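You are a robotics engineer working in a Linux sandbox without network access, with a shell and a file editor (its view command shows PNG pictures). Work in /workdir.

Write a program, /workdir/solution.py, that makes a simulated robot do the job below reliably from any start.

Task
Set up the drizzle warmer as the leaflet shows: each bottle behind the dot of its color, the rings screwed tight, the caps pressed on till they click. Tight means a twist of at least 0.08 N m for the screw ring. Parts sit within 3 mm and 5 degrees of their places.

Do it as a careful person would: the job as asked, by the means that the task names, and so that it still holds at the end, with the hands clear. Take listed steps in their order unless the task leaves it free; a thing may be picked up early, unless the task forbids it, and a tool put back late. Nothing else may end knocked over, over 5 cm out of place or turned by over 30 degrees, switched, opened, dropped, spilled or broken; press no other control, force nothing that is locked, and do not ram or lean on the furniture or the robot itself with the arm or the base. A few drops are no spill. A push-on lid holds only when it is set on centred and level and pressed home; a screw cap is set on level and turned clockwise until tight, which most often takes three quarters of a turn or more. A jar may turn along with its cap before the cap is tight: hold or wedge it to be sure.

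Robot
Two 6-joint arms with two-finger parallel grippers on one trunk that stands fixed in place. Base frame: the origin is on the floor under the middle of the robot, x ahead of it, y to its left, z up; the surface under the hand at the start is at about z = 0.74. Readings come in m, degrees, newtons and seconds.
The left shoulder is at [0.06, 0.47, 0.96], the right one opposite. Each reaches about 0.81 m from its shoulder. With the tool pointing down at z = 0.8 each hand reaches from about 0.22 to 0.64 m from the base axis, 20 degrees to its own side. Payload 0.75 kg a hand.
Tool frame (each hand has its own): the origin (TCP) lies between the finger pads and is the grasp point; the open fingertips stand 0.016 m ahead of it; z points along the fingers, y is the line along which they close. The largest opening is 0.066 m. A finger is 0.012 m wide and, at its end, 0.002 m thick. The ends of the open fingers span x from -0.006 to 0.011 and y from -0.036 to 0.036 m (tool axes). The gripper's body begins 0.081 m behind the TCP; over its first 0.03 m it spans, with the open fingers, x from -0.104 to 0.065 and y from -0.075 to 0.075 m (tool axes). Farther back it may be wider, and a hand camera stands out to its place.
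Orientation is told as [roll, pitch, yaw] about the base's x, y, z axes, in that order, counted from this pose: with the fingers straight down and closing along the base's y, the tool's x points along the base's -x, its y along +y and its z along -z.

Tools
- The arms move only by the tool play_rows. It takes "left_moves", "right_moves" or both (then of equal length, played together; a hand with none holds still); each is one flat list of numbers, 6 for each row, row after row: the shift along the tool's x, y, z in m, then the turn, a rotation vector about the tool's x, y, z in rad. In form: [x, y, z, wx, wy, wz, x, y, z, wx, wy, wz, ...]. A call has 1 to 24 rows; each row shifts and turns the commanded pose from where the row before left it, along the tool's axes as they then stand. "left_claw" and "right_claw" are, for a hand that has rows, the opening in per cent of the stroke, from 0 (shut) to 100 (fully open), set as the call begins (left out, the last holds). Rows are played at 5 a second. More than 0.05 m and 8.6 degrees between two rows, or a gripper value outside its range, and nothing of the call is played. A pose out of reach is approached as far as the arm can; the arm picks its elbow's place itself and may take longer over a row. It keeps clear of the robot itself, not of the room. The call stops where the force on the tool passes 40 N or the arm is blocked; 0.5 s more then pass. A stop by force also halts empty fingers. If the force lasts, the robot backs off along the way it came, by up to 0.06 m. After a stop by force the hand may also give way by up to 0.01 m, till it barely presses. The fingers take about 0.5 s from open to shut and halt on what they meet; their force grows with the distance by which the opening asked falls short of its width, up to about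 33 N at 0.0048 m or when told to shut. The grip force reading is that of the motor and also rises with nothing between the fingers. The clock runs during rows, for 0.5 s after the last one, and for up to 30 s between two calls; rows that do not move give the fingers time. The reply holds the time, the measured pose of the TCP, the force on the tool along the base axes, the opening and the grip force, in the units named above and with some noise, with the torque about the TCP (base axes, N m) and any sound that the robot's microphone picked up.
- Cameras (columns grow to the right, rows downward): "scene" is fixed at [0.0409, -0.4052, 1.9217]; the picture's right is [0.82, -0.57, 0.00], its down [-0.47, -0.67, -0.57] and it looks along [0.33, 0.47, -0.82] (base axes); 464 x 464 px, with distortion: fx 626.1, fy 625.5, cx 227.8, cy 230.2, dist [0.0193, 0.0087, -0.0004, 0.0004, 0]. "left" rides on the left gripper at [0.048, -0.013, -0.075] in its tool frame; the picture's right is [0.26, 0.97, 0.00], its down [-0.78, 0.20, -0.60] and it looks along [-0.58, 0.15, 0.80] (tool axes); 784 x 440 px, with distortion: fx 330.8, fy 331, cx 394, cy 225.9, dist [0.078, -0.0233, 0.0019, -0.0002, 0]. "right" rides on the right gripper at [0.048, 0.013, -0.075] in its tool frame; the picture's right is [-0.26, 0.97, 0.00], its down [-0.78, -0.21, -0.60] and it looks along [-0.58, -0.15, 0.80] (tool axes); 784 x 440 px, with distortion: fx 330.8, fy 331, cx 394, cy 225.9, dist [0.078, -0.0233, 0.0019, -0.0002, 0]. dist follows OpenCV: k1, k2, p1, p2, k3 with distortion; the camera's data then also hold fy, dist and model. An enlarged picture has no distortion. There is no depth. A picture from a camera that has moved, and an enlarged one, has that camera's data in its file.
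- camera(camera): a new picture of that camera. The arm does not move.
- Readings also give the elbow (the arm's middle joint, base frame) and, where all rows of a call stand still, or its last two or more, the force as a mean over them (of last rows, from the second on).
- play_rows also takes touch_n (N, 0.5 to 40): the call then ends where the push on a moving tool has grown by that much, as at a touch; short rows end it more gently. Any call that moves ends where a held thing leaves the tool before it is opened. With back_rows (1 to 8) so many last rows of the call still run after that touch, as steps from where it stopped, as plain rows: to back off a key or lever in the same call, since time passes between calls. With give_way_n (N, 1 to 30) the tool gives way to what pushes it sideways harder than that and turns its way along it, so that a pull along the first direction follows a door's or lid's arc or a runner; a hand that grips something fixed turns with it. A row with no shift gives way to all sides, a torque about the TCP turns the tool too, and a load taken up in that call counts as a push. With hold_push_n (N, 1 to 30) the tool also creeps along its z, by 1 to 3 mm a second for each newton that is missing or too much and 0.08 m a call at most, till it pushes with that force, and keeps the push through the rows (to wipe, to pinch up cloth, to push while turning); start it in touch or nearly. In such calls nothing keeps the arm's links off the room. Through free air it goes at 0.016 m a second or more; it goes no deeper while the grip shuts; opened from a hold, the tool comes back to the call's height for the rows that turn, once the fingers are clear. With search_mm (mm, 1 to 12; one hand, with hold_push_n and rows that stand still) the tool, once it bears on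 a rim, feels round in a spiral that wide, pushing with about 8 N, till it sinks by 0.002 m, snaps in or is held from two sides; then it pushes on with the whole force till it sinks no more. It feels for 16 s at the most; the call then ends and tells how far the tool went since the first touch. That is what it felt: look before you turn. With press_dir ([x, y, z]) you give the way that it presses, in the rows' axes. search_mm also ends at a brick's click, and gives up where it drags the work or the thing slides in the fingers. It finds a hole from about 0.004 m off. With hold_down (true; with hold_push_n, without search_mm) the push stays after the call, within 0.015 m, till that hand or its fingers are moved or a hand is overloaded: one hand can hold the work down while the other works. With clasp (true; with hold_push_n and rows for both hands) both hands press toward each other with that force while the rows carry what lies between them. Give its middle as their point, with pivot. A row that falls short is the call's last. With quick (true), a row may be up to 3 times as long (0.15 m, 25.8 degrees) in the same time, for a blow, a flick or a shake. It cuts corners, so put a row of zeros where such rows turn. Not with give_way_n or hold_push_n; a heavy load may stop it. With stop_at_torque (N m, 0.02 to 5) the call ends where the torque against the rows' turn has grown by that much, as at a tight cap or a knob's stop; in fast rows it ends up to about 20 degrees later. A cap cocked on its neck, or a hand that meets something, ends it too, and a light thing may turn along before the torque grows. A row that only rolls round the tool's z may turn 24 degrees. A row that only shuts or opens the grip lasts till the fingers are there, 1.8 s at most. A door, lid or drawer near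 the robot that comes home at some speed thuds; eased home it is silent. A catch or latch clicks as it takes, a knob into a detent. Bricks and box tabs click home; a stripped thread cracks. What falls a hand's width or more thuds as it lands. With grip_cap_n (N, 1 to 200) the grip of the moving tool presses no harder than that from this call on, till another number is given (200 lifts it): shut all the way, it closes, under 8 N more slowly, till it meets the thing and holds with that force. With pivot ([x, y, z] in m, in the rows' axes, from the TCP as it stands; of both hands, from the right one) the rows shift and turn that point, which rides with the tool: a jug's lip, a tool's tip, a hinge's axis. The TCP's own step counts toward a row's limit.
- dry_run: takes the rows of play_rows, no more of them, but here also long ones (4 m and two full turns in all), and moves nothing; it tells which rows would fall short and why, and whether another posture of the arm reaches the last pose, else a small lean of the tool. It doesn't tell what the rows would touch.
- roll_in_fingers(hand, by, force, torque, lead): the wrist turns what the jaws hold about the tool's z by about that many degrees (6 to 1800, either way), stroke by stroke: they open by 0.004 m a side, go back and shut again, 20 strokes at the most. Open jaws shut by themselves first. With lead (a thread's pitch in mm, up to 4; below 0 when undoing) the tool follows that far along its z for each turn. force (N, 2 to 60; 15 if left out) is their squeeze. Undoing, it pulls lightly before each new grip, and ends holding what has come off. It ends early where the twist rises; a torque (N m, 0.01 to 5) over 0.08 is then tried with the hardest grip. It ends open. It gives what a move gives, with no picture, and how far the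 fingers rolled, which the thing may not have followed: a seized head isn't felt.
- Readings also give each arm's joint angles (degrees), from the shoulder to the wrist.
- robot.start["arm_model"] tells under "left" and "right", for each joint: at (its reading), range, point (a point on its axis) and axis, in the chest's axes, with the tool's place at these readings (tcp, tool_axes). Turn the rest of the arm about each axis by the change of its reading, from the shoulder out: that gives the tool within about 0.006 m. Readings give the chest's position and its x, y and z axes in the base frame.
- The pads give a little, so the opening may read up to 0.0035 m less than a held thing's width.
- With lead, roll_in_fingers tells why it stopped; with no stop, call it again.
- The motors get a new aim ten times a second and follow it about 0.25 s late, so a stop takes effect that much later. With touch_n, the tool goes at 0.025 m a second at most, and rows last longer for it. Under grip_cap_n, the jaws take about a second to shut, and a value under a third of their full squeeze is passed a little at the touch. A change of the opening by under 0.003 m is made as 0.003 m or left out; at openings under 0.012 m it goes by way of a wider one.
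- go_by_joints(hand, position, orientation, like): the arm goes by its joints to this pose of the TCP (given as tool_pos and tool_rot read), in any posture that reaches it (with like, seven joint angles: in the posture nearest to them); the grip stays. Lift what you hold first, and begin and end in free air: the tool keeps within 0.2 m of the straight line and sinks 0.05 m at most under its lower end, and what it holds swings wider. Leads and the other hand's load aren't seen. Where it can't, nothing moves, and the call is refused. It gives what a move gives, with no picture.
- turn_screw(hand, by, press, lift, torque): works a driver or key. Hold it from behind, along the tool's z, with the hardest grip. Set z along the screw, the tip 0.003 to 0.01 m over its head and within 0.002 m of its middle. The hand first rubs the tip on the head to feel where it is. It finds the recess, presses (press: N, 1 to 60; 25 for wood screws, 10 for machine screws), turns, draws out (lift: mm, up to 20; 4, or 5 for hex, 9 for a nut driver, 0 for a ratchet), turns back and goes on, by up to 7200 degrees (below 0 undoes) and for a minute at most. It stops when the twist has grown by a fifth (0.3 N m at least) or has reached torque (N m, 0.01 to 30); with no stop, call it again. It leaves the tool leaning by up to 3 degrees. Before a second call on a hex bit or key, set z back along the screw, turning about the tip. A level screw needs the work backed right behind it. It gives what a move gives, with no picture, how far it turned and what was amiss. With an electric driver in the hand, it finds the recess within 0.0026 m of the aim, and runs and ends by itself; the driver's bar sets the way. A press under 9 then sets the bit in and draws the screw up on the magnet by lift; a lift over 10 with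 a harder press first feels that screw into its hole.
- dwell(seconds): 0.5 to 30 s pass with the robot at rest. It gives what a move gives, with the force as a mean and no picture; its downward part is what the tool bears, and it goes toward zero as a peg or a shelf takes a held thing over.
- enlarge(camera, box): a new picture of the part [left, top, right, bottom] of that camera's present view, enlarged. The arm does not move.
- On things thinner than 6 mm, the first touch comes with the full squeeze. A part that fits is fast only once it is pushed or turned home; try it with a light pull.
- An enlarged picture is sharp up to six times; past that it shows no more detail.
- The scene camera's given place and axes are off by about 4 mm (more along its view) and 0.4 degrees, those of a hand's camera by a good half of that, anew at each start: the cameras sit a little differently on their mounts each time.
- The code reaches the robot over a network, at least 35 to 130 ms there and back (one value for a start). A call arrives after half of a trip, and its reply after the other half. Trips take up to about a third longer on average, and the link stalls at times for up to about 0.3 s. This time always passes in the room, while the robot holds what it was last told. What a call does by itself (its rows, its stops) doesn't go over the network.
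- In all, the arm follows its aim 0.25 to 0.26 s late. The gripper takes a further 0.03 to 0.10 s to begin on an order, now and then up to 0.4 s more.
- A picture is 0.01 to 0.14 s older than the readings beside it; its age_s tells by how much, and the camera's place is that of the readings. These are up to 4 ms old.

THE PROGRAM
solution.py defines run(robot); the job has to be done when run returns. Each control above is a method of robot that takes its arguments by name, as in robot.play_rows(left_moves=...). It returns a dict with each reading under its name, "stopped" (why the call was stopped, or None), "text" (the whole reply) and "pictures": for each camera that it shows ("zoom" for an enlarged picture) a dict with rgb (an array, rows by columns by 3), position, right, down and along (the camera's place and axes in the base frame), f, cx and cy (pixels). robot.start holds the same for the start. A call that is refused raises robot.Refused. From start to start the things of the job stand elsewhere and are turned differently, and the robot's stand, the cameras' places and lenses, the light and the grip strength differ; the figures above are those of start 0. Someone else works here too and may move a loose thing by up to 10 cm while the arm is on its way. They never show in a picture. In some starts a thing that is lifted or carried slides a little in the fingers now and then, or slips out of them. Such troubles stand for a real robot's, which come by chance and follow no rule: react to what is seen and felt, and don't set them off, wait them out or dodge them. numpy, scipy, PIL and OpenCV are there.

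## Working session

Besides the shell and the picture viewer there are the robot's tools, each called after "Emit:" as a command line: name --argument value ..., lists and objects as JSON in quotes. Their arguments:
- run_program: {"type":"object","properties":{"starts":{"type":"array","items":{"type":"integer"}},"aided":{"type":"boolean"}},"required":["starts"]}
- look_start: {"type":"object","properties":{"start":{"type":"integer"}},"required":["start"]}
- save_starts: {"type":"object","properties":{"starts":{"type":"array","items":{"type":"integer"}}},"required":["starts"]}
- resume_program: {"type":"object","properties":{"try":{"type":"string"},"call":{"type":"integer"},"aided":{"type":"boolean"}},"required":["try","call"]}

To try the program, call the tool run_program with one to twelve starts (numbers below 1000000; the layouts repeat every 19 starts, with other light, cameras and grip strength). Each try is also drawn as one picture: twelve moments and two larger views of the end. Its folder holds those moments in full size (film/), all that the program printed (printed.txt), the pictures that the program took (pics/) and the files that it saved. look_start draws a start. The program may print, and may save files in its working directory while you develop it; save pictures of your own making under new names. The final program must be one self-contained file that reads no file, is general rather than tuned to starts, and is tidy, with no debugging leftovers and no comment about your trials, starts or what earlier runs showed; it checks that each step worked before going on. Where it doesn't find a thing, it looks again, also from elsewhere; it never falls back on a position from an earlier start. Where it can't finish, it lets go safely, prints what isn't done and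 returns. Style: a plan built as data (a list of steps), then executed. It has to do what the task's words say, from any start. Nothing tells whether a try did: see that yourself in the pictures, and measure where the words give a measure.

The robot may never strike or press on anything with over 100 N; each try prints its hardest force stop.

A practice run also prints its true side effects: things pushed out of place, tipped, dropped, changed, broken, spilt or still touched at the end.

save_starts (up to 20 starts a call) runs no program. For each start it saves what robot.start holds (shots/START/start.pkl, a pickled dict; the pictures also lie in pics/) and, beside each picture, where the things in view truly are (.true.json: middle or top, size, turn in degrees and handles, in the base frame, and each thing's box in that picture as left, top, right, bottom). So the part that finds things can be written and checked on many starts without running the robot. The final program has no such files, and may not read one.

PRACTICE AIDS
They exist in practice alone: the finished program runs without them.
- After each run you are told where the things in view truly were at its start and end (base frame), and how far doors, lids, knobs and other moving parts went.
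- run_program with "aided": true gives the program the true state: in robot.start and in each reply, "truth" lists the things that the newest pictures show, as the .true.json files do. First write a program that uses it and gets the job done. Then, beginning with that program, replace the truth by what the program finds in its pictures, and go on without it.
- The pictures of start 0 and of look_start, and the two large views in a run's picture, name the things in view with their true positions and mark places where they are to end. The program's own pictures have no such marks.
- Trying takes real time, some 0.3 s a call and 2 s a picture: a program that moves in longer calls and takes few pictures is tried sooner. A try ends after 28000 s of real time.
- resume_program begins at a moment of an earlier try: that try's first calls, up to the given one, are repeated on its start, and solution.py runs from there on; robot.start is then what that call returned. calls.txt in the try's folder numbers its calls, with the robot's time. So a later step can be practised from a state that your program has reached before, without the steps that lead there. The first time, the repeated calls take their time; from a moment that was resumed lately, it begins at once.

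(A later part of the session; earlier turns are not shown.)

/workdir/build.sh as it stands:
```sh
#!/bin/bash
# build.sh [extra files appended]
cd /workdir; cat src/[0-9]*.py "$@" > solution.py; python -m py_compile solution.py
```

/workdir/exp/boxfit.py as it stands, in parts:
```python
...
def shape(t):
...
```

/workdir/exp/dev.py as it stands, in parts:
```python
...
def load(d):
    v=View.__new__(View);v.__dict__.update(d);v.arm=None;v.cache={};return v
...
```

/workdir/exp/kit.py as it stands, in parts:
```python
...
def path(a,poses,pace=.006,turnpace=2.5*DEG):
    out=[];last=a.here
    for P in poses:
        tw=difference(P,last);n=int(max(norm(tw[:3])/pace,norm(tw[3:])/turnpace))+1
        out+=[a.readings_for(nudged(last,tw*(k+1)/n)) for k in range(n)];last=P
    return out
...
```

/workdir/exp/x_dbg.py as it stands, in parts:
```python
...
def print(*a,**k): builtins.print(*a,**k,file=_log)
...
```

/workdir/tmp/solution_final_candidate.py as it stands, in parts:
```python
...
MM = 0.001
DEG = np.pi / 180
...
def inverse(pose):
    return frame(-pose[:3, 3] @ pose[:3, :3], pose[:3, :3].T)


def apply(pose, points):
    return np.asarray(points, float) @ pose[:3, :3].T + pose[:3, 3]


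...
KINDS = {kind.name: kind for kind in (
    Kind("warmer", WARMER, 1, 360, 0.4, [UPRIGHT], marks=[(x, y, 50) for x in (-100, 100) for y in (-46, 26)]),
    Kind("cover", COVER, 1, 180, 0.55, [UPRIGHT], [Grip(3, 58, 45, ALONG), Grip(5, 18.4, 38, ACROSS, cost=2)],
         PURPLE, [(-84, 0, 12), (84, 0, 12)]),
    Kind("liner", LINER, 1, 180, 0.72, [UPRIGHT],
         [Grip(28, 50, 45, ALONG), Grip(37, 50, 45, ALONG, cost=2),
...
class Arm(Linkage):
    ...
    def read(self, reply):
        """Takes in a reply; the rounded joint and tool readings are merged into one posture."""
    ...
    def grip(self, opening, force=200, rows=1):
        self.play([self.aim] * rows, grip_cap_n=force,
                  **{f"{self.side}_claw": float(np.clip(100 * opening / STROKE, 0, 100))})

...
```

```bash
cd /workdir && sed -n 470,600p runs/079_start585/calls.txt | cut -c1-150; cat exp/sh.py
```

```text
470 565.5 s play_rows
471 566.5 s play_rows
472 567.5 s play_rows
473 568.4 s play_rows
474 569.4 s play_rows
475 570.4 s play_rows
476 571.4 s play_rows
477 572.4 s play_rows
478 573.3 s play_rows
479 574.1 s go_by_joints
480 575.3 s play_rows
481 576.9 s play_rows
482 578.5 s go_by_joints
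483 579.5 s play_rows
484 580.5 s dwell
485 580.6 s enlarge
486 582.0 s go_by_joints
487 583.1 s dwell
488 583.1 s enlarge
489 584.8 s go_by_joints
490 585.9 s dwell
491 586.0 s enlarge
492 589.0 s play_rows
493 590.7 s play_rows
494 592.6 s go_by_joints
495 594.8 s play_rows
496 595.8 s dwell
497 595.9 s enlarge
498 596.9 s go_by_joints
499 597.7 s go_by_joints
500 598.5 s go_by_joints
501 599.4 s go_by_joints
502 600.2 s go_by_joints
503 601.0 s go_by_joints
504 601.9 s go_by_joints
505 602.7 s go_by_joints
506 603.5 s go_by_joints
507 605.1 s play_rows
508 605.9 s go_by_joints
509 606.9 s play_rows
510 608.3 s play_rows
511 610.9 s play_rows
512 611.8 s go_by_joints
513 614.6 s go_by_joints
514 615.5 s play_rows
515 616.6 s dwell
516 616.7 s enlarge
517 618.4 s go_by_joints
518 620.0 s play_rows
519 621.0 s dwell
520 621.1 s enlarge
521 622.8 s play_rows
522 624.3 s go_by_joints
523 625.4 s dwell
524 625.5 s enlarge
525 627.2 s go_by_joints
526 628.3 s dwell
527 628.3 s enlarge
528 633.3 s play_rows
529 636.3 s go_by_joints
530 637.2 s go_by_joints
531 638.3 s dwell
532 638.4 s camera
533 639.4 s go_by_joints
534 640.3 s go_by_joints
535 641.1 s go_by_joints
536 641.9 s go_by_joints
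537 642.7 s go_by_joints
538 643.6 s go_by_joints
539 645.2 s play_rows
540 646.0 s go_by_joints
541 647.1 s play_rows
542 648.5 s play_rows
543 650.6 s play_rows
544 651.9 s go_by_joints
545 652.9 s play_rows
546 654.0 s dwell
547 654.0 s enlarge
548 655.7 s go_by_joints
549 657.4 s play_rows
550 658.4 s dwell
551 658.5 s enlarge
552 660.2 s play_rows
553 661.7 s go_by_joints
554 662.8 s dwell
555 662.8 s enlarge
556 664.6 s go_by_joints
557 665.6 s dwell
558 665.7 s enlarge
559 678.9 s play_rows
560 681.6 s go_by_joints
561 682.7 s dwell
562 682.7 s enlarge
563 683.8 s go_by_joints
564 684.7 s go_by_joints
565 685.5 s go_by_joints
566 686.3 s go_by_joints
567 687.1 s go_by_joints
568 688.0 s go_by_joints
569 688.8 s go_by_joints
570 689.6 s go_by_joints
571 690.4 s go_by_joints
572 691.3 s go_by_joints
573 692.1 s go_by_joints
574 692.9 s go_by_joints
575 694.5 s play_rows
576 695.3 s go_by_joints
577 696.5 s play_rows
578 697.9 s play_rows
579 700.0 s play_rows
580 701.4 s go_by_joints
581 702.8 s play_rows
582 703.8 s dwell
583 703.9 s enlarge
584 705.6 s go_by_joints
585 707.2 s play_rows
586 708.3 s dwell
587 708.4 s enlarge
588 710.0 s play_rows
589 711.5 s go_by_joints
590 712.6 s dwell
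591 712.6 s enlarge
592 714.6 s go_by_joints
593 715.6 s dwell
594 715.7 s enlarge
595 721.5 s play_rows
596 722.9 s go_by_joints
597 723.9 s dwell
598 724.0 s enlarge
599 725.0 s go_by_joints
600 725.8 s go_by_joints
import sys,glob
exec(open('/workdir/exp/dev.py').read())
# sh.py RUN n n .. RUN n ..   (RUN contains '_')
ims=[]
for a in sys.argv[1:]:
    if '_' in a: run='/workdir/runs/'+a;continue
    fs=sorted(glob.glob(run+'/pics/%03d_*.png'%int(a[1:]))) if a[0]=='p' else sorted(glob.glob(run+'/f%03d_*.jpg'%int(a)))
    for f in fs: ims.append(cv2.resize(cv2.imread(f)[...,::-1],None,fx=.75,fy=.75,interpolation=cv2.INTER_AREA))
sheet(ims,1780)
```

```bash
cd /workdir && ls runs/079_start585/pics | grep png | tr '\n' ' ' | tail -c 900; python exp/sh.py 079_start585 p498 p500 p527 p530 p533 p539 p559 p563 p567 p570 p576 p591 p595 p599 p602 p607
```

```text
ng 156_zoom.png 160_zoom.png 166_zoom.png 171_zoom.png 175_zoom.png 178_zoom.png 181_zoom.png 184_zoom.png 191_left.png 204_left.png 220_left.png 225_left.png 230_left.png 247_zoom.png 250_zoom.png 253_zoom.png 259_zoom.png 264_left.png 286_left.png 306_left.png 312_left.png 316_zoom.png 332_left.png 334_zoom.png 358_zoom.png 361_zoom.png 364_zoom.png 369_zoom.png 383_left.png 385_zoom.png 416_zoom.png 419_zoom.png 422_zoom.png 428_zoom.png 448_zoom.png 453_zoom.png 458_zoom.png 461_zoom.png 466_zoom.png 470_zoom.png 475_zoom.png 480_zoom.png 486_left.png 498_left.png 500_left.png 527_zoom.png 530_zoom.png 533_zoom.png 539_zoom.png 559_zoom.png 563_zoom.png 567_zoom.png 570_zoom.png 576_left.png 591_zoom.png 595_zoom.png 599_zoom.png 602_zoom.png 607_zoom.png 628_zoom.png 632_zoom.png 636_zoom.png 640_zoom.png 644_zoom.png 659_zoom.png 663_zoom.png 667_zoom.png 670_zoom.png 676_left.png 
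```

View /workdir/tmp/m1.png

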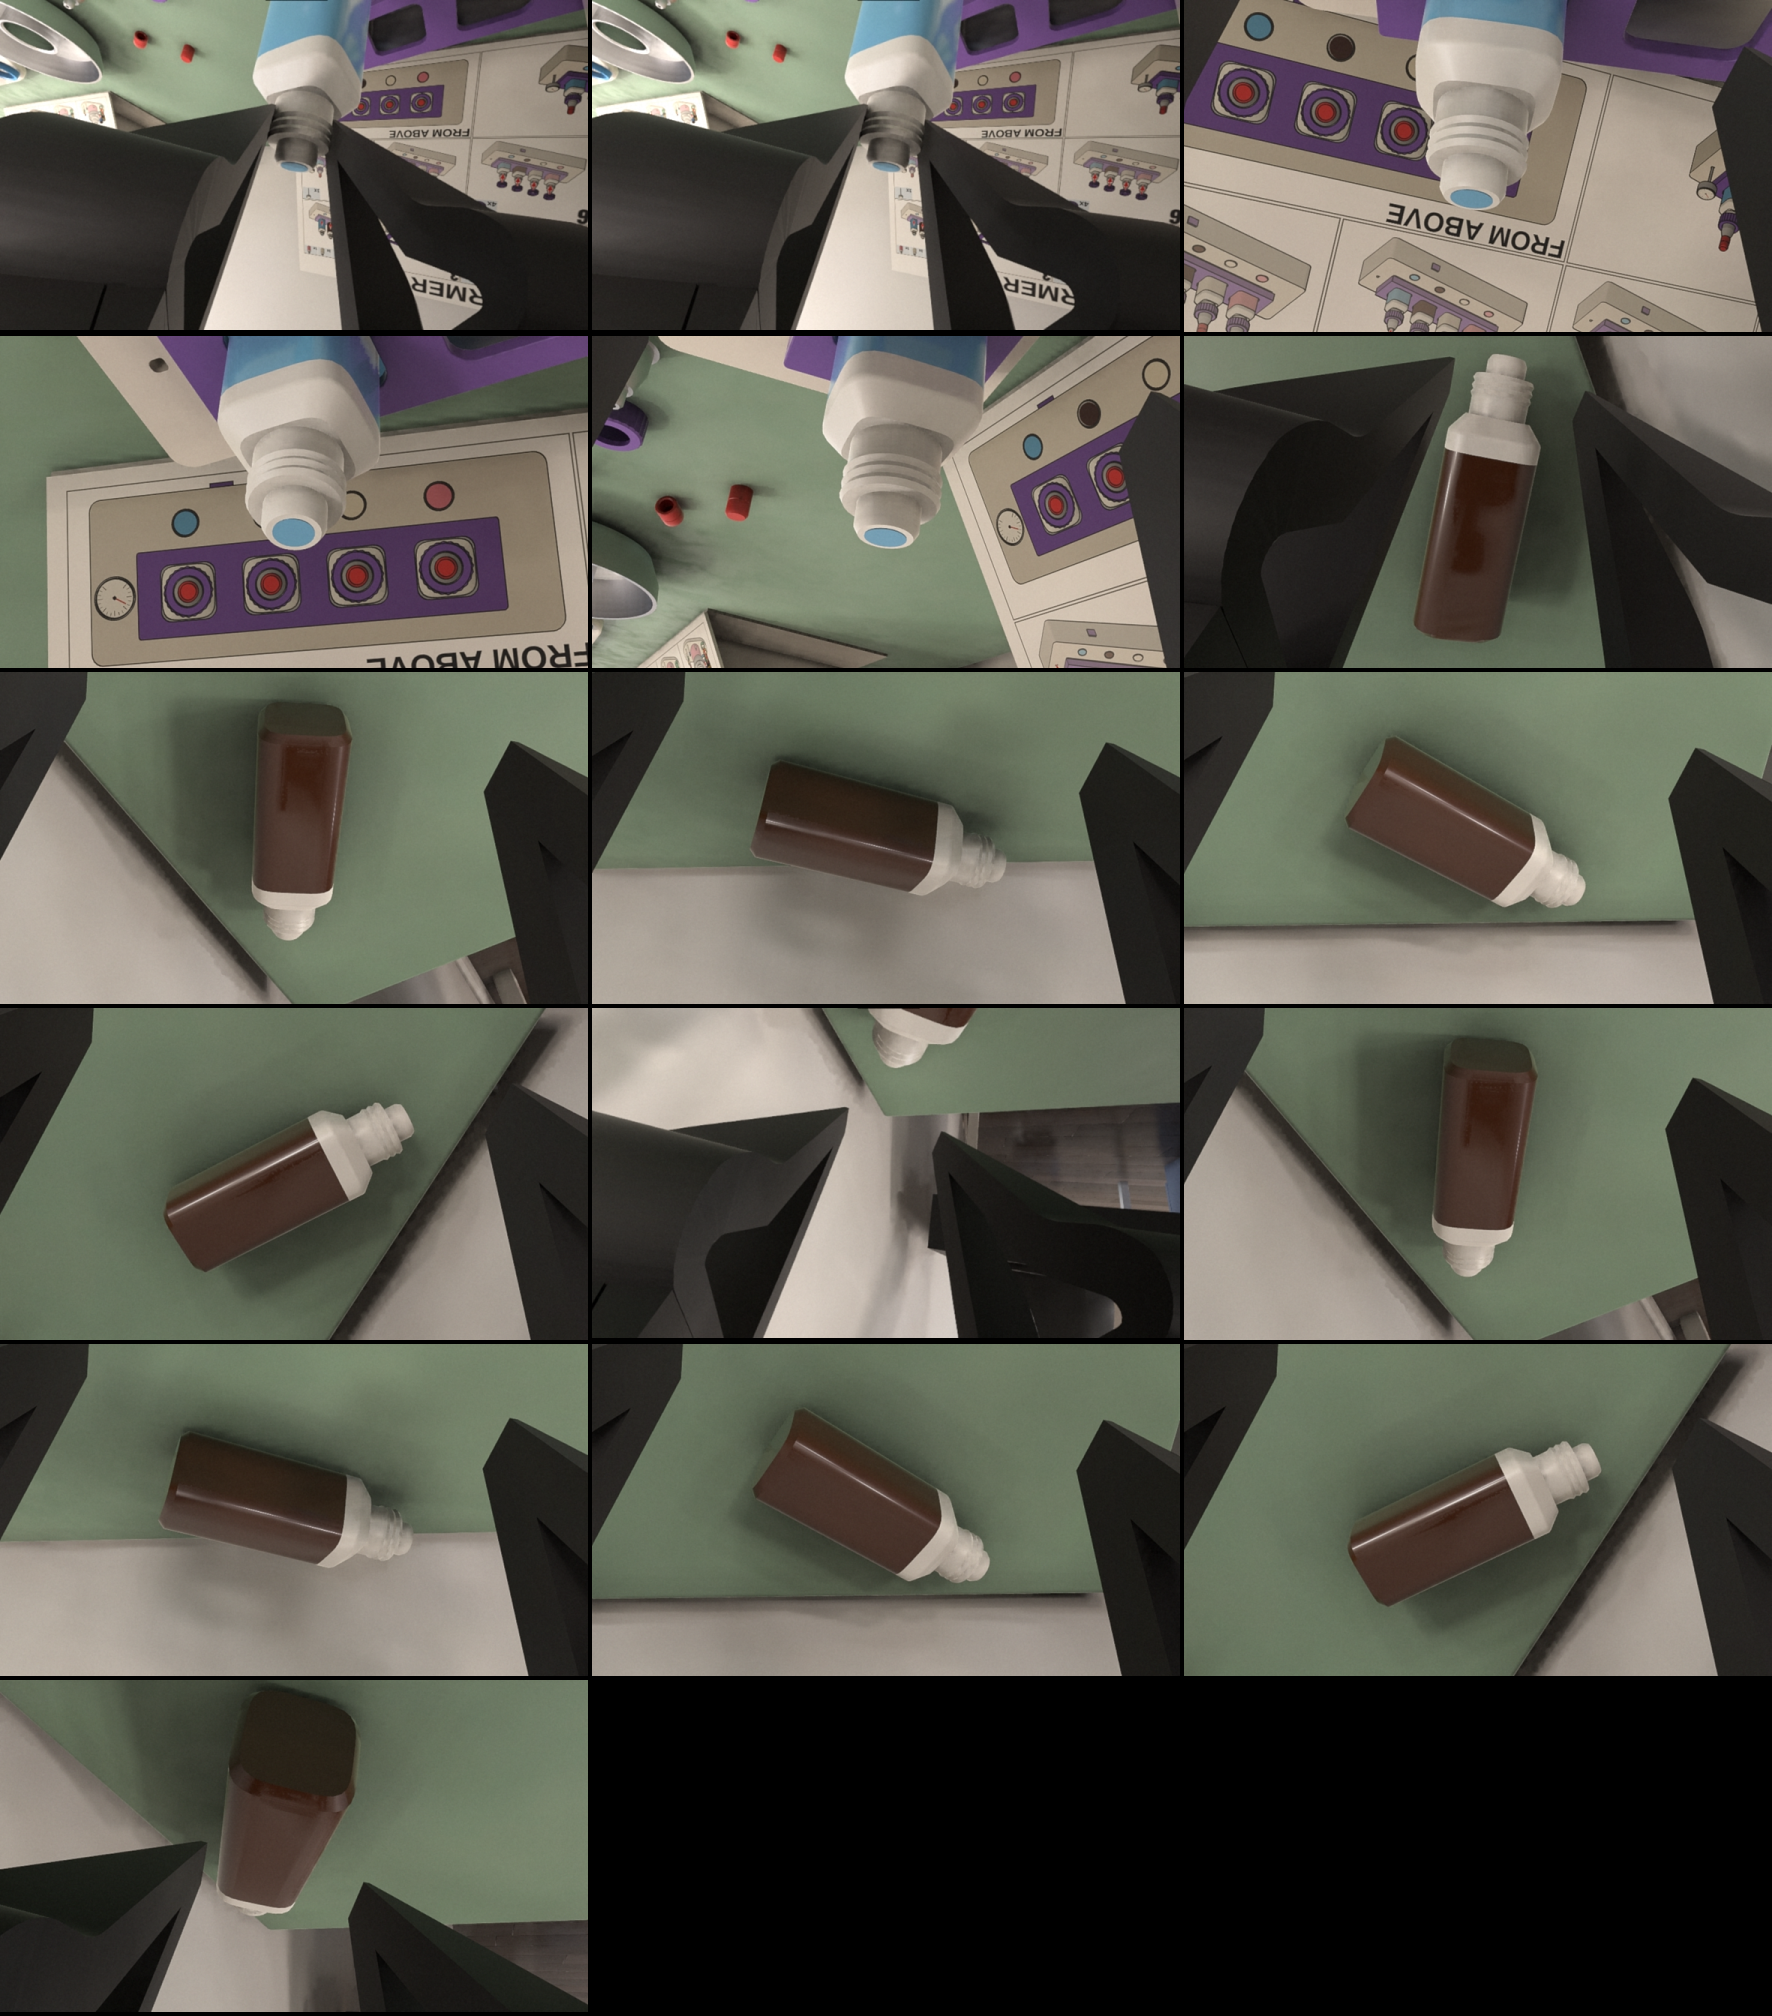

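```bash
cd /workdir && cat > solution.py <<'EOF'
import cv2
def run(robot):
    s = robot.start
    print({k: s[k] for k in s if k.startswith("left")})
    r = robot.camera(camera="left")
    cv2.imwrite("probe_left.png", r["pictures"]["left"]["rgb"][..., ::-1])
    r = robot.enlarge(camera="scene", box=[100, 50, 230, 180])
    cv2.imwrite("probe_scene.png", r["pictures"]["zoom"]["rgb"][..., ::-1])
EOF
sed -n 600,642p runs/079_start585/calls.txt | tr '\n' ';'
```

```text
600 725.8 s go_by_joints;601 726.6 s go_by_joints;602 727.4 s go_by_joints;603 728.2 s go_by_joints;604 729.1 s go_by_joints;605 730.7 s play_rows;606 731.5 s go_by_joints;607 732.7 s play_rows;608 734.0 s play_rows;609 736.3 s play_rows;610 739.2 s go_by_joints;611 740.2 s play_rows;612 741.2 s dwell;613 741.3 s enlarge;614 743.0 s go_by_joints;615 744.6 s play_rows;616 745.7 s dwell;617 745.8 s enlarge;618 747.5 s play_rows;619 749.0 s go_by_joints;620 750.0 s dwell;621 750.1 s enlarge;622 751.8 s go_by_joints;623 752.9 s dwell;624 753.0 s enlarge;625 758.1 s play_rows;626 761.1 s go_by_joints;627 762.0 s go_by_joints;628 763.1 s dwell;629 763.1 s camera;630 764.1 s go_by_joints;631 765.0 s go_by_joints;632 765.8 s go_by_joints;633 766.6 s go_by_joints;634 767.4 s go_by_joints;635 768.3 s go_by_joints;636 769.9 s play_rows;637 770.7 s go_by_joints;638 771.9 s play_rows;639 773.2 s play_rows;640 776.0 s play_rows;641 777.0 s go_by_joints;642 779.7 s go_by_joints;
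```

Emit:
resume_program --try "079_start585" --call 507

```text
start 585: the program ran to its end; ended at 605 s after 2 calls; force stops 0; side effects: ww bottle2 is still touched; picture: runs/080_start585/film.png
truly, at the start (base frame, m): drizzle warmer middle [0.62, 0.199, 0.765], turned -80.0 degrees; warmer liner middle [0.477, 0.127, 0.763], turned -80.0 degrees; warmer cover middle [0.386, 0.117, 0.746], turned -90.0 degrees; pink candy bottle middle [0.494, 0.369, 0.795], turned -79.0 degrees; piping nozzle middle [0.572, -0.194, 0.756], turned 138.0 degrees; white candy bottle middle [0.342, 0.339, 0.795], turned -23.0 degrees; piping nozzle middle [0.586, -0.04, 0.756], turned -52.0 degrees; chocolate bottle middle [0.494, 0.519, 0.795], turned -119.0 degrees; piping nozzle middle [0.394, -0.032, 0.756], turned 96.0 degrees; blue candy bottle middle [0.36, 0.478, 0.795], turned -52.0 degrees; piping nozzle middle [0.363, -0.21, 0.756], turned 8.0 degrees; candy thermometer middle [0.688, 0.469, 0.749], turned 65.0 degrees; screw ring middle [0.371, -0.1, 0.747], turned -68.0 degrees; tip cap middle [0.456, -0.112, 0.749], turned -89.0 degrees; screw ring middle [0.455, -0.059, 0.747], turned -97.0 degrees; tip cap middle [0.498, -0.208, 0.749], turned -101.0 degrees
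truly, at the end (base frame, m): drizzle warmer middle [0.62, 0.199, 0.765], turned -80.0 degrees; warmer liner middle [0.634, 0.2, 0.779], turned -80.0 degrees; warmer cover middle [0.635, 0.2, 0.8], turned -80.0 degrees; pink candy bottle middle [0.62, 0.283, 0.815], turned -80.0 degrees; piping nozzle middle [0.572, -0.194, 0.756], turned 138.0 degrees; white candy bottle middle [0.629, 0.228, 0.815], turned -80.0 degrees; piping nozzle middle [0.586, -0.04, 0.756], turned -52.0 degrees; chocolate bottle middle [0.429, 0.563, 0.758], turned -124.0 degrees; piping nozzle middle [0.394, -0.032, 0.756], turned 96.0 degrees; blue candy bottle middle [0.649, 0.116, 0.815], turned -170.0 degrees; piping nozzle middle [0.431, -0.22, 0.756], turned 8.0 degrees; candy thermometer middle [0.688, 0.469, 0.749], turned 65.0 degrees; screw ring middle [0.371, -0.1, 0.747], turned -68.0 degrees; tip cap middle [0.456, -0.112, 0.749], turned -89.0 degrees; screw ring middle [0.455, -0.059, 0.747], turned -97.0 degrees; tip cap middle [0.498, -0.208, 0.749], turned -101.0 degrees
{'left_tool_pos': [0.4034, 0.5797, 0.7691], 'left_tool_rot': [-3.1, 30.7, -39.5], 'left_wrist_force': [3.0, -0.8, 5.0], 'left_mean force': [2.55, -0.5, 4.67], 'left_wrist_torque': [-0.06, 0.2, 0.13], 'left_width': 0.0302, 'left_grasp_force': 28.9, 'left_joint angles': [-7.1, 37.4, 0.0, 100.1, -21.0, 68.2, -33.4], 'left_elbow': [0.2881, 0.4981, 1.162], "left joints allow a turn about the tool's z of": [140.0, -200.0]}
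```

Emit:
resume_program --try "079_start585" --call 539

```text
start 585: the program ran to its end; ended at 645 s after 2 calls; force stops 0; side effects: ww bottle2 is still touched; picture: runs/081_start585/film.png
truly, at the start (base frame, m): drizzle warmer middle [0.62, 0.199, 0.765], turned -80.0 degrees; warmer liner middle [0.477, 0.127, 0.763], turned -80.0 degrees; warmer cover middle [0.386, 0.117, 0.746], turned -90.0 degrees; pink candy bottle middle [0.494, 0.369, 0.795], turned -79.0 degrees; piping nozzle middle [0.572, -0.194, 0.756], turned 138.0 degrees; white candy bottle middle [0.342, 0.339, 0.795], turned -23.0 degrees; piping nozzle middle [0.586, -0.04, 0.756], turned -52.0 degrees; chocolate bottle middle [0.494, 0.519, 0.795], turned -119.0 degrees; piping nozzle middle [0.394, -0.032, 0.756], turned 96.0 degrees; blue candy bottle middle [0.36, 0.478, 0.795], turned -52.0 degrees; piping nozzle middle [0.363, -0.21, 0.756], turned 8.0 degrees; candy thermometer middle [0.688, 0.469, 0.749], turned 65.0 degrees; screw ring middle [0.371, -0.1, 0.747], turned -68.0 degrees; tip cap middle [0.456, -0.112, 0.749], turned -89.0 degrees; screw ring middle [0.455, -0.059, 0.747], turned -97.0 degrees; tip cap middle [0.498, -0.208, 0.749], turned -101.0 degrees
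truly, at the end (base frame, m): drizzle warmer middle [0.62, 0.199, 0.765], turned -80.0 degrees; warmer liner middle [0.634, 0.2, 0.779], turned -80.0 degrees; warmer cover middle [0.635, 0.2, 0.8], turned -80.0 degrees; pink candy bottle middle [0.62, 0.283, 0.815], turned -80.0 degrees; piping nozzle middle [0.572, -0.194, 0.756], turned 138.0 degrees; white candy bottle middle [0.629, 0.228, 0.815], turned -80.0 degrees; piping nozzle middle [0.586, -0.04, 0.756], turned -52.0 degrees; chocolate bottle middle [0.43, 0.564, 0.758], turned -125.0 degrees; piping nozzle middle [0.394, -0.032, 0.756], turned 96.0 degrees; blue candy bottle middle [0.649, 0.116, 0.815], turned -170.0 degrees; piping nozzle middle [0.431, -0.22, 0.756], turned 8.0 degrees; candy thermometer middle [0.688, 0.469, 0.749], turned 65.0 degrees; screw ring middle [0.371, -0.1, 0.747], turned -68.0 degrees; tip cap middle [0.456, -0.112, 0.749], turned -89.0 degrees; screw ring middle [0.455, -0.059, 0.747], turned -97.0 degrees; tip cap middle [0.498, -0.208, 0.749], turned -101.0 degrees
{'left_tool_pos': [0.4026, 0.5825, 0.7737], 'left_tool_rot': [3.6, -37.8, 141.0], 'left_wrist_force': [-6.3, -0.9, 4.2], 'left_mean force': [-6.98, -0.78, 4.39], 'left_wrist_torque': [0.02, 0.24, 0.14], 'left_width': 0.03, 'left_grasp_force': 28.9, 'left_joint angles': [-5.8, 40.8, 0.0, 95.6, -23.4, 76.1, 148.8], 'left_elbow': [0.3001, 0.4941, 1.148], "left joints allow a turn about the tool's z of": [320.0, -20.0]}
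```

```bash
cd /workdir && ./build.sh && md5sum solution.py && cat exp/dev.py | head -40 && cat > exp/t_width.py <<'EOF'
exec(open('/workdir/solution.py').read())
def dense(shape):
    return shape.surface
quad=np.array([[-0.9,16.3],[9.4,16.5],[20.3,-38],[-24,-48]])
from matplotlib.path import Path
EOF
cat > exp/t_width.py <<'EOF'
exec(open('/workdir/solution.py').read())
quad=np.array([[-0.9,16.3],[9.4,16.5],[20.3,-38],[-24,-48]])
eq=ConvexHull(quad).equations
def width(kind,hold,grow=0):
    p=apply(inverse(hold.tool),kind.shape.surface)/MM
    ins=((p[:,[0,2]]@eq[:,:2].T+eq[:,2]).max(1)<grow)
    off=(16.4-p[:,2])*0.1
    return 2*(abs(p[ins,1])-off[ins]).max() if ins.any() else 0
for name in ("bottle","ring","cap","thermometer","nozzle"):
    kind=KINDS[name]; print(name,len(kind.shape.surface))
    seen={}
    for h in kind.holds:
        if h.facing==0 and not h.grip.aside: seen.setdefault(h.grip,[]).append(h)
    for g,hs in seen.items():
        print('  grip',g.height/MM,g.width/MM)
        print('   ',' '.join('%d:%.0f/%.0f'%(round(h.pitch/DEG),width(kind,h),width(kind,h,2)) for h in hs))
EOF
python exp/t_width.py
```

```text
787767eef90ed849d7aa7fc3d9a8e5aa  solution.py
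import sys,pickle,glob
exec(''.join(open(f).read() for f in sorted(glob.glob('/workdir/src/[0-9]*.py'))))
np.set_printoptions(precision=2,suppress=True,linewidth=200,floatmode='fixed',sign=' ')
def load(d):
    v=View.__new__(View);v.__dict__.update(d);v.arm=None;v.cache={};return v
def rect(v,o,u,w,ur,wr,s,grid=10):
    a=np.arange(ur[0],ur[1],1/s);b=np.arange(wr[1],wr[0],-1/s)
    P=np.array(o)+a[None,:,None]*MM*np.array(u)+b[:,None,None]*MM*np.array(w)
    uv=v.project(P).astype(np.float32);im=cv2.remap(v.rgb,uv[...,0],uv[...,1],cv2.INTER_CUBIC)
    g=im.copy()
    for x in range(int(np.ceil(ur[0]/grid))*grid,ur[1],grid):
        i=int(round((x-ur[0])*s));g[:,i]=(0,255,255)
    for y in range(int(np.ceil(wr[0]/grid))*grid+grid,wr[1],grid):
        i=int(round((wr[1]-y)*s));g[i]=(0,255,255)
    im=cv2.addWeighted(im,.7,g,.3,0)
    for x in range(int(np.ceil(ur[0]/grid))*grid,ur[1],grid*(2 if grid*s<35 else 1)): cv2.putText(im,str(x),(int((x-ur[0])*s)+1,12),0,.36,(255,255,0),1)
    for y in range(int(np.ceil(wr[0]/grid))*grid,wr[1],grid): cv2.putText(im,str(y),(1,int((wr[1]-y)*s)-2),0,.36,(255,255,0),1)
    return im
def sheet(ims,width=1500,name='tmp/m1.png'):
    x=y=h=0;pos=[]
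    for im in ims:
        if x+im.shape[1]>width and x: x=0;y+=h;h=0
        pos.append((x,y));x+=im.shape[1]+4;h=max(h,im.shape[0]+4)
    W=np.zeros((y+h,max(p[0]+i.shape[1] for p,i in zip(pos,ims)),3),np.uint8)
    for (x,y),im in zip(pos,ims): W[y:y+im.shape[0],x:x+im.shape[1]]=im
    cv2.imwrite('/workdir/'+name,W[...,::-1])
def draw(fit,crop=True,scale=1,label=''):
    out=[]
    for o in fit.outlines:
        im=cv2.resize(o.view.rgb,None,fx=scale,fy=scale,interpolation=cv2.INTER_CUBIC) if scale!=1 else o.view.rgb.copy()
        gap,clear=o.nearest_edges(3);near=np.hypot(.7,.1*MM*o.view.scale(fit.pose[:3,3]))
        for s,g,c in zip((o.spots+.5)*scale-.5,gap,clear):
            cv2.circle(im,tuple((s*8).round().astype(int).tolist()),9,(0,255,0) if abs(g)<1.5*near and c>.4 else (255,0,0),-1,cv2.LINE_AA,3)
        if crop:
            a=np.maximum(o.spots.min(0)*scale-20,0).astype(int);b=(o.spots.max(0)*scale+20).astype(int);im=im[a[1]:b[1],a[0]:b[0]].copy()
        cv2.putText(im,'%s %.2f'%(label,fit.support),(2,12),0,.45,(255,255,0),1);out.append(im)
    return out
bottle 1641
  grip 90.0 24.4
    -142:33/33 -135:33/33 -128:33/33 -120:33/33 -112:32/33 -105:27/31 -98:24/24 -90:24/24 -82:24/24 -75:24/24 -68:24/24 -60:24/24 -52:24/24 -45:24/24 -38:24/24 -30:24/24 -22:24/24 -15:24/24 -7:24/24 0:24/24 7:24/24 15:24/24 22:24/24 30:24/24 38:24/24 45:24/24 52:24/24 60:24/24 68:24/24 75:24/24 82:24/24 90:24/24 98:24/24 105:24/24 112:25/31 120:31/32 128:32/33 135:33/33 142:33/33
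ring 265
  grip 4.0 32.8
    -180:33/34 -172:32/33 -165:32/33 -158:33/33 -150:33/33 -142:33/34 -135:33/33 -128:33/33 -120:33/33 -112:33/33 -105:33/33 -98:33/33 -90:33/33 -82:33/33 -75:33/33 -68:33/33 -60:33/33 -52:33/33 -45:33/33 -38:33/33 -30:33/33 -22:33/33 -15:33/33 -7:33/33 0:33/33 7:33/33 15:33/33 22:33/33 30:33/33 38:33/33 45:33/33 52:33/33 60:33/33 68:33/33 75:33/33 82:33/33 90:33/33 98:33/33 105:33/33 112:33/33 120:33/33 128:33/33 135:33/33 142:33/34 150:33/34 158:33/33 165:32/33 172:32/33 180:33/34
  grip 7.0 32.8
    -52:33/33 -45:33/33 -38:33/33 -30:33/33 -22:33/33 -15:33/33 -7:33/33 0:33/34 7:33/33 15:33/33 22:33/33 30:33/33 38:33/33 45:33/33 52:33/33
cap 176
  grip 5.0 14.0
    -180:13/14 -172:14/14 -165:14/14 -158:14/14 -150:14/14 -142:14/14 -135:14/14 -128:14/14 -120:14/14 -112:14/14 -105:14/14 -98:14/14 -90:14/14 -82:14/14 -75:14/14 -68:14/14 -60:14/14 -52:14/14 -45:14/14 -38:14/14 -30:14/14 -22:13/14 -15:13/14 -7:13/14 0:14/14 7:13/14 15:13/14 22:13/14 30:14/14 38:14/14 45:14/14 52:14/14 60:14/14 68:14/14 75:14/14 82:14/14 90:14/14 98:14/14 105:14/14 112:14/14 120:14/14 128:14/14 135:14/14 142:14/14 150:14/14 158:14/14 165:14/14 172:14/14 180:13/14
  grip 7.5 19.0
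    0:19/19 0:19/19
thermometer 468
  grip 69.0 28.8
    -128:29/29 -120:29/29 -112:29/29 -105:29/29 -98:29/29 -90:29/29 -82:29/29 -75:29/29 -68:29/29 -60:29/29 -52:29/29 -45:29/29 -38:29/29 -30:29/29 -22:29/29 -15:29/29 -7:28/29 0:28/29 7:28/29 15:29/29 22:29/29 30:29/29 38:29/29 45:29/29 52:29/29 60:29/29 68:29/29 75:29/29 82:29/29 90:29/29 98:29/29 105:29/29 112:29/29 120:29/29 128:29/29
nozzle 334
  grip 5.0 19.0
    -158:22/22 -150:22/22 -142:22/22 -135:23/23 -128:23/23 -120:23/23 -112:23/23 -105:22/23 -98:19/23 -90:19/22 -82:19/19 -75:19/19 -68:19/19 -60:19/19 -52:19/19 -45:19/19 -38:19/19 -30:19/19 -22:19/19 -15:19/19 -7:19/19 0:19/19 7:19/19 15:19/19 22:19/19 30:19/19 38:19/19 45:19/19 52:19/19 60:19/19 68:19/19 75:19/19 82:19/19 90:19/19 98:19/21 105:19/23 112:21/23 120:22/23 128:22/23 135:23/23 142:22/22 150:22/22 158:22/22
  grip 24.0 8.0
    -52:12/14 -45:8/13 -38:11/13 -30:10/12 -22:9/12 -15:9/12 -7:7/12 0:12/14 7:9/12 15:9/12 22:10/12 30:11/13 38:11/13 45:11/13 52:12/14
```

```bash
cd /workdir && cat src/55_route.py src/50_terrain.py
```

```text
# ---------------------------------------------------------------------------------------------
# Choosing grasps, and where to set a part down in between when no single grasp will do
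# ---------------------------------------------------------------------------------------------

STEEPEST = 53 * DEG
HOP_COST = 4.0


def way_out(kind, pose):
    """The direction in which the open fingers slide off a part."""
    return pose[:3, 2] if kind.shape.long else Z


def strain(arm, poses):
    """How awkward every tool pose is for the arm; infinite if it is out of reach."""
    q = arm.joints(poses) - arm.errors[:6]
    margins = np.minimum(q - JOINT_LOW, JOINT_HIGH - q)
    cost = (np.maximum(1 - margins / (25 * DEG), 0) ** 2).sum(1) * 2 + 0.15 * (q[:, [3, 5]] ** 2).sum(1)
    return np.where(margins.min(1) > 0, cost, np.inf)


def pose_costs(arm, poses, opening, terrain, rise):
    """What it costs to come from the offset `rise` onto every tool pose; near a failed one, more."""
    tilt = np.arccos(np.clip(-poses[:, 2, 2], -1, 1))
    before = poses + frame(rise) - np.eye(4)
    cost = np.maximum(strain(arm, poses), strain(arm, before)) + (tilt / (35 * DEG)) ** 2
    for failed in arm.shunned:
        cost += 8 * np.exp(-((poses - failed) ** 2 * [3, 3, 3, 1000]).sum((1, 2)))
    fine = np.isfinite(cost)
    if fine.any():
        room = np.min([terrain.room(arm, some[fine], opening) for some in [poses] + [before] * (norm(rise[:2]) > 5 * MM)], 0)
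        cost[fine] += np.where(room > 0, (np.maximum(9 * MM - room, 0) / (3.5 * MM)) ** 2, np.inf)
    return cost


class Choices:
    """For a part at one pose: the best hold of every family for every arm, and what it costs.

    The line along which the fingers close on a short part may slope by up to `slope`.
    """

    def __init__(self, arms, kind, pose, terrain, rise, slope=5 * DEG):
        self.pose = pose
        tools = pose @ kind.tools
        slopes = abs(tools[:, 2, 1]) * (not kind.shape.long)
        level = (-tools[:, 2, 2] > np.cos(STEEPEST)) & (slopes < np.sin(slope))
        costs = np.full((len(arms), len(tools)), np.inf)
        for cost, arm in zip(costs, arms):
            for opening in set(kind.openings[level]):
                some = level & (kind.openings == opening)
                cost[some] = pose_costs(arm, tools[some], opening, terrain, way_out(kind, pose) * rise)
        by_family = (costs + np.where(slopes > np.sin(5 * DEG), 3 + 15 * slopes, 0))[:, kind.families]
        self.cost = by_family.min(2)
        self.hold = kind.families[np.arange(len(kind.families)), by_family.argmin(2)]


class Move:
    """One pick and put: `hold` takes the part; held as `final` is, it is to come to `target`.

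    `station` is the pose in which it then comes to rest, or None if the target is its seat.
    """

    def __init__(self, thing, arm, hold, final, target, cost, station=None):
        self.thing, self.arm, self.hold, self.final = thing, arm, hold, final
        self.target, self.cost, self.station = target, cost, station


def route(arms, thing, start, finish, stations=(), may_arrive=True):
    """The first move on the cheapest way from `start` to `finish` (Choices), by way of any stations.

    At a station a part may be let go leaning by one pitch step; it then rocks onto its foot.
    A part that does not lie flat on the table is always set down there first.
    """
    kind = thing.kind
    holding, makeshift, pitch = np.array([(hold.cost, hold.grip.makeshift, hold.pitch - kind.pitch)
                                          for hold in (kind.holds[k] for k in kind.families[:, 0])]).T
    arrive = finish.cost + np.where(makeshift, np.inf, (pitch / (22 * DEG)) ** 2 + (np.minimum(abs(pitch), 53 * DEG) / (38 * DEG)) ** 6)
    ways = np.full((*arrive.shape, 1), np.inf)
    if stations:
        picks = np.array([station.cost for station in stations])
        puts = picks[..., kind.neighbours[kind.shut]] + [0, 1.5, 1.5]
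        for _ in range(3):
            ahead = (picks + holding + np.minimum(arrive, ways.min(2))).min((1, 2))
            ways = (puts + ahead[:, None, None, None] + HOP_COST).transpose(1, 2, 0, 3).reshape(*arrive.shape, -1)
    totals = start.cost + holding + np.array([arrive + (0 if may_arrive and thing.at_rest else np.inf), ways.min(2)])
    stops, a, family = np.unravel_index(totals.argmin(), totals.shape)
    hold = kind.holds[start.hold[a, family]]
    if not stops:
        return Move(thing, arms[a], hold, kind.holds[finish.hold[a, family]], finish.pose, totals.min())
    index, step = divmod(ways[a, family].argmin(), 3)
    station, family = stations[index], kind.shut[family]
    put = kind.holds[station.hold[a, kind.neighbours[family, step]]]
    final = next(h for h in (kind.holds[k] for k in kind.families[family]) if h.facing == put.facing)
    return Move(thing, arms[a], hold, final, station.pose @ put.tool @ inverse(final.tool), totals.min(), station.pose)


# ---------------------------------------------------------------------------------------------
# Keeping clear of things
# ---------------------------------------------------------------------------------------------

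AREA = Grid((0.16, -0.36), (0.8, 0.8), 1.25 * MM)
REACHES = np.array([0, 1, 2, 3, 5, 8, 12, 18, 26])
FAR = REACHES[-1] * AREA.cell


def lattice(*axes):
    return np.array(list(itertools.product(*axes))) * MM


FINGER_POINTS = np.vstack([
    lattice(np.linspace(np.interp(z, (-71, -48, 16.4), (-31, -24, -0.9)), np.interp(z, (-50, -37, 16.4), (28, 20, 9.4)), 4),
            (np.interp(z, (-48, 16.4), (6, 0)), np.interp(z, (-48, 16.4), (29, 2))), [z])
    for z in (16.4, 13, 9, 4, -2, -9, -17, -26, -36, -47, -58, -70)])
PALM_POINTS = np.vstack([
    lattice((-31, -11, 9, 28), np.linspace(-80, 80, 9), (-72, -100)),
    *[lattice([x], (-24, -14, -4), [z]) for x, z in ((40, -80), (56, -70), (65, -83), (53, -93))],
    lattice(np.linspace(-120, -45, 5), (-35, -12, 12, 35), (-95, -145)),
    lattice((-35, 0, 35), (-35, 35), np.linspace(-120, -225, 5)),
    lattice((-40, 40), [0], np.linspace(-120, -225, 5))])
PALM_PAD, FOREARM_PAD, SWEEP_GAP = 1 * MM, 40 * MM, 16 * MM
STRAY = 0.11
TRUNK_FRONT, TRUNK_HEIGHT = 0.186, 98


def arm_points(arm, poses, opening, load=np.zeros((0, 3))):
    """Points on load, fingers, palm and forearm for every tool pose, and how thickly each is padded."""
    finger = FINGER_POINTS + Y * opening / 2
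    hand = np.vstack([load, finger, finger * [1, -1, 1], PALM_POINTS * [1, arm.mirror, 1]])
    wrists, shares = arm.wrist(poses)[:, None], np.linspace(0, 1, 12)[:, None]
    forearm = wrists + shares * (arm.elbow(arm.joints(poses))[:, None] - wrists)
    pads = np.repeat([0, PALM_PAD, FOREARM_PAD], [len(load) + 2 * len(finger), len(PALM_POINTS), len(shares)])
    return np.hstack([hand @ poses[:, :3, :3].transpose(0, 2, 1) + poses[:, None, :3, 3], forearm]), pads


class Terrain:
    """A map of how high things stand (in mm), from the robot's trunk to the wall on its left.

    A lost thing may lie anywhere near where it was last, and on top of anything there.
    """

    def __init__(self, clutter, things, wall):
        heights, self.wall = clutter.copy(), wall
        heights[AREA.floor[..., 0] < TRUNK_FRONT] = TRUNK_HEIGHT
        for thing in (thing for thing in things if not thing.lost):
            points = thing.points
            tops = np.ceil((points[:, 2] - TABLE) / MM)
            corners = np.rint((points[:, :2] - AREA.low) / AREA.cell * 8).astype(np.int32)
            own = np.zeros_like(heights)
            for top in np.arange(tops.max(), 0, -3)[::-1]:
                cv2.fillConvexPoly(own, cv2.convexHull(corners[tops > top - 3]), int(top), shift=3)
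            heights = np.maximum(heights, own)
        strays = np.zeros_like(heights)
        for thing in (thing for thing in things if thing.lost):
            shape, near = thing.kind.shape, thing.covers(AREA.floor, STRAY)
            strays[near] = np.maximum(strays[near], int(max(shape.height, min(2 * shape.radius, 0.07)) / MM))
        heights, layers = heights + strays, []
        for step in range(1, REACHES[-1] + 1):
            heights = cv2.dilate(heights, cv2.getStructuringElement(cv2.MORPH_CROSS if step % 3 else cv2.MORPH_RECT, (3, 3)))
            if step in REACHES:
                layers.append(heights)
        self.layers = np.stack(layers, -1)

    def gaps(self, points, wall_slack=0.0):
        """Distance from points to the nearest thing; beyond FAR only the height above things counts."""
        rows, columns = AREA.cells(points)
        gaps, tallest = self.wall + wall_slack - points[..., 1], self.layers[rows, columns, -1]
        near = (tallest > 0) & (points[..., 2] < TABLE + tallest * MM + 2 * FAR)
        tops = self.layers[rows[near], columns[near]]
        above = np.maximum(points[near][:, 2:] - TABLE - tops * MM, 0)
        gaps[near] = np.minimum(gaps[near], np.where(tops > 0, np.hypot(REACHES[:-1] * AREA.cell, above), 1).min(1))
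        return gaps

    def room(self, arm, poses, opening):
        """For every tool pose, the arm's least clearance; that of the palm counts only half."""
        points, pads = arm_points(arm, poses, opening)
        points[..., 2] -= np.maximum(pads - PALM_PAD, 0)
        floor = points[..., 2] - TABLE
        floor = np.where(pads > 0, floor, np.where(floor > 0.8 * MM, 1, 0))
        return ((np.minimum(self.gaps(points), floor) - np.minimum(pads, PALM_PAD)) * np.where(pads > 0, 0.55, 1)).min(1)

    def passable(self, arm, poses):
        """Whether the arm, as it is loaded, can sweep through these poses."""
        points, pads = arm_points(arm, poses, arm.opening, *([arm.load.points] if arm.load else []))
        points[..., 2] -= np.maximum(pads - PALM_PAD, 0)
        gaps = np.minimum(self.gaps(points, SWEEP_GAP), points[..., 2] - TABLE)
        return (gaps - np.minimum(pads, PALM_PAD)).min() > SWEEP_GAP
```

```bash
cd /workdir && cat > exp/t_572.py <<'EOF'
import json,glob,os,sys
import numpy as np
run=sys.argv[1];P=np.array([float(a) for a in sys.argv[2:5]])
out=[]
for f in sorted(glob.glob(run+'/pics/*_zoom.json'),key=lambda f:int(os.path.basename(f).split('_')[0])):
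    d=json.load(open(f))
    r=P-np.array(d['position']);z=r@np.array(d['along'])
    u=d['f']*(r@np.array(d['right']))/z+d['cx'];v=d['f']*(r@np.array(d['down']))/z+d['cy']
    if z>0 and 150<u<634 and 0<v<440: out.append('%s(%d,%d)'%(os.path.basename(f).split('_')[0],u,v))
print(' '.join(out))
EOF
python exp/t_572.py runs/079_start572 0.618 0.147 0.865; ls runs/079_start572/pics | wc -l; ls runs/079_start572/pics | sort -n | tail -3
```

```text
298(187,354) 317(436,151) 356(212,118) 363(253,296) 384(626,185) 417(437,270) 420(435,215) 424(367,206) 512(559,51) 557(179,360) 582(188,47) 609(215,113) 615(243,300) 665(436,61) 684(449,115) 692(435,268) 695(433,214) 700(356,199) 792(530,48) 949(176,358) 1130(226,111) 1137(233,296) 1169(222,113) 1176(236,296) 1201(411,4) 1230(454,139) 1384(437,271) 1387(436,214) 1392(358,197) 1700(624,371) 1708(538,59) 1871(222,2)
304
2123_zoom.png
2127_zoom.json
2127_zoom.png
```

```bash
cd /workdir && python exp/sh.py 079_start572 p417 p420 p424 p692 p695 p700 p1201 p1230 p1176 p1384 p1387 p1392
```

```text
(no output)
```

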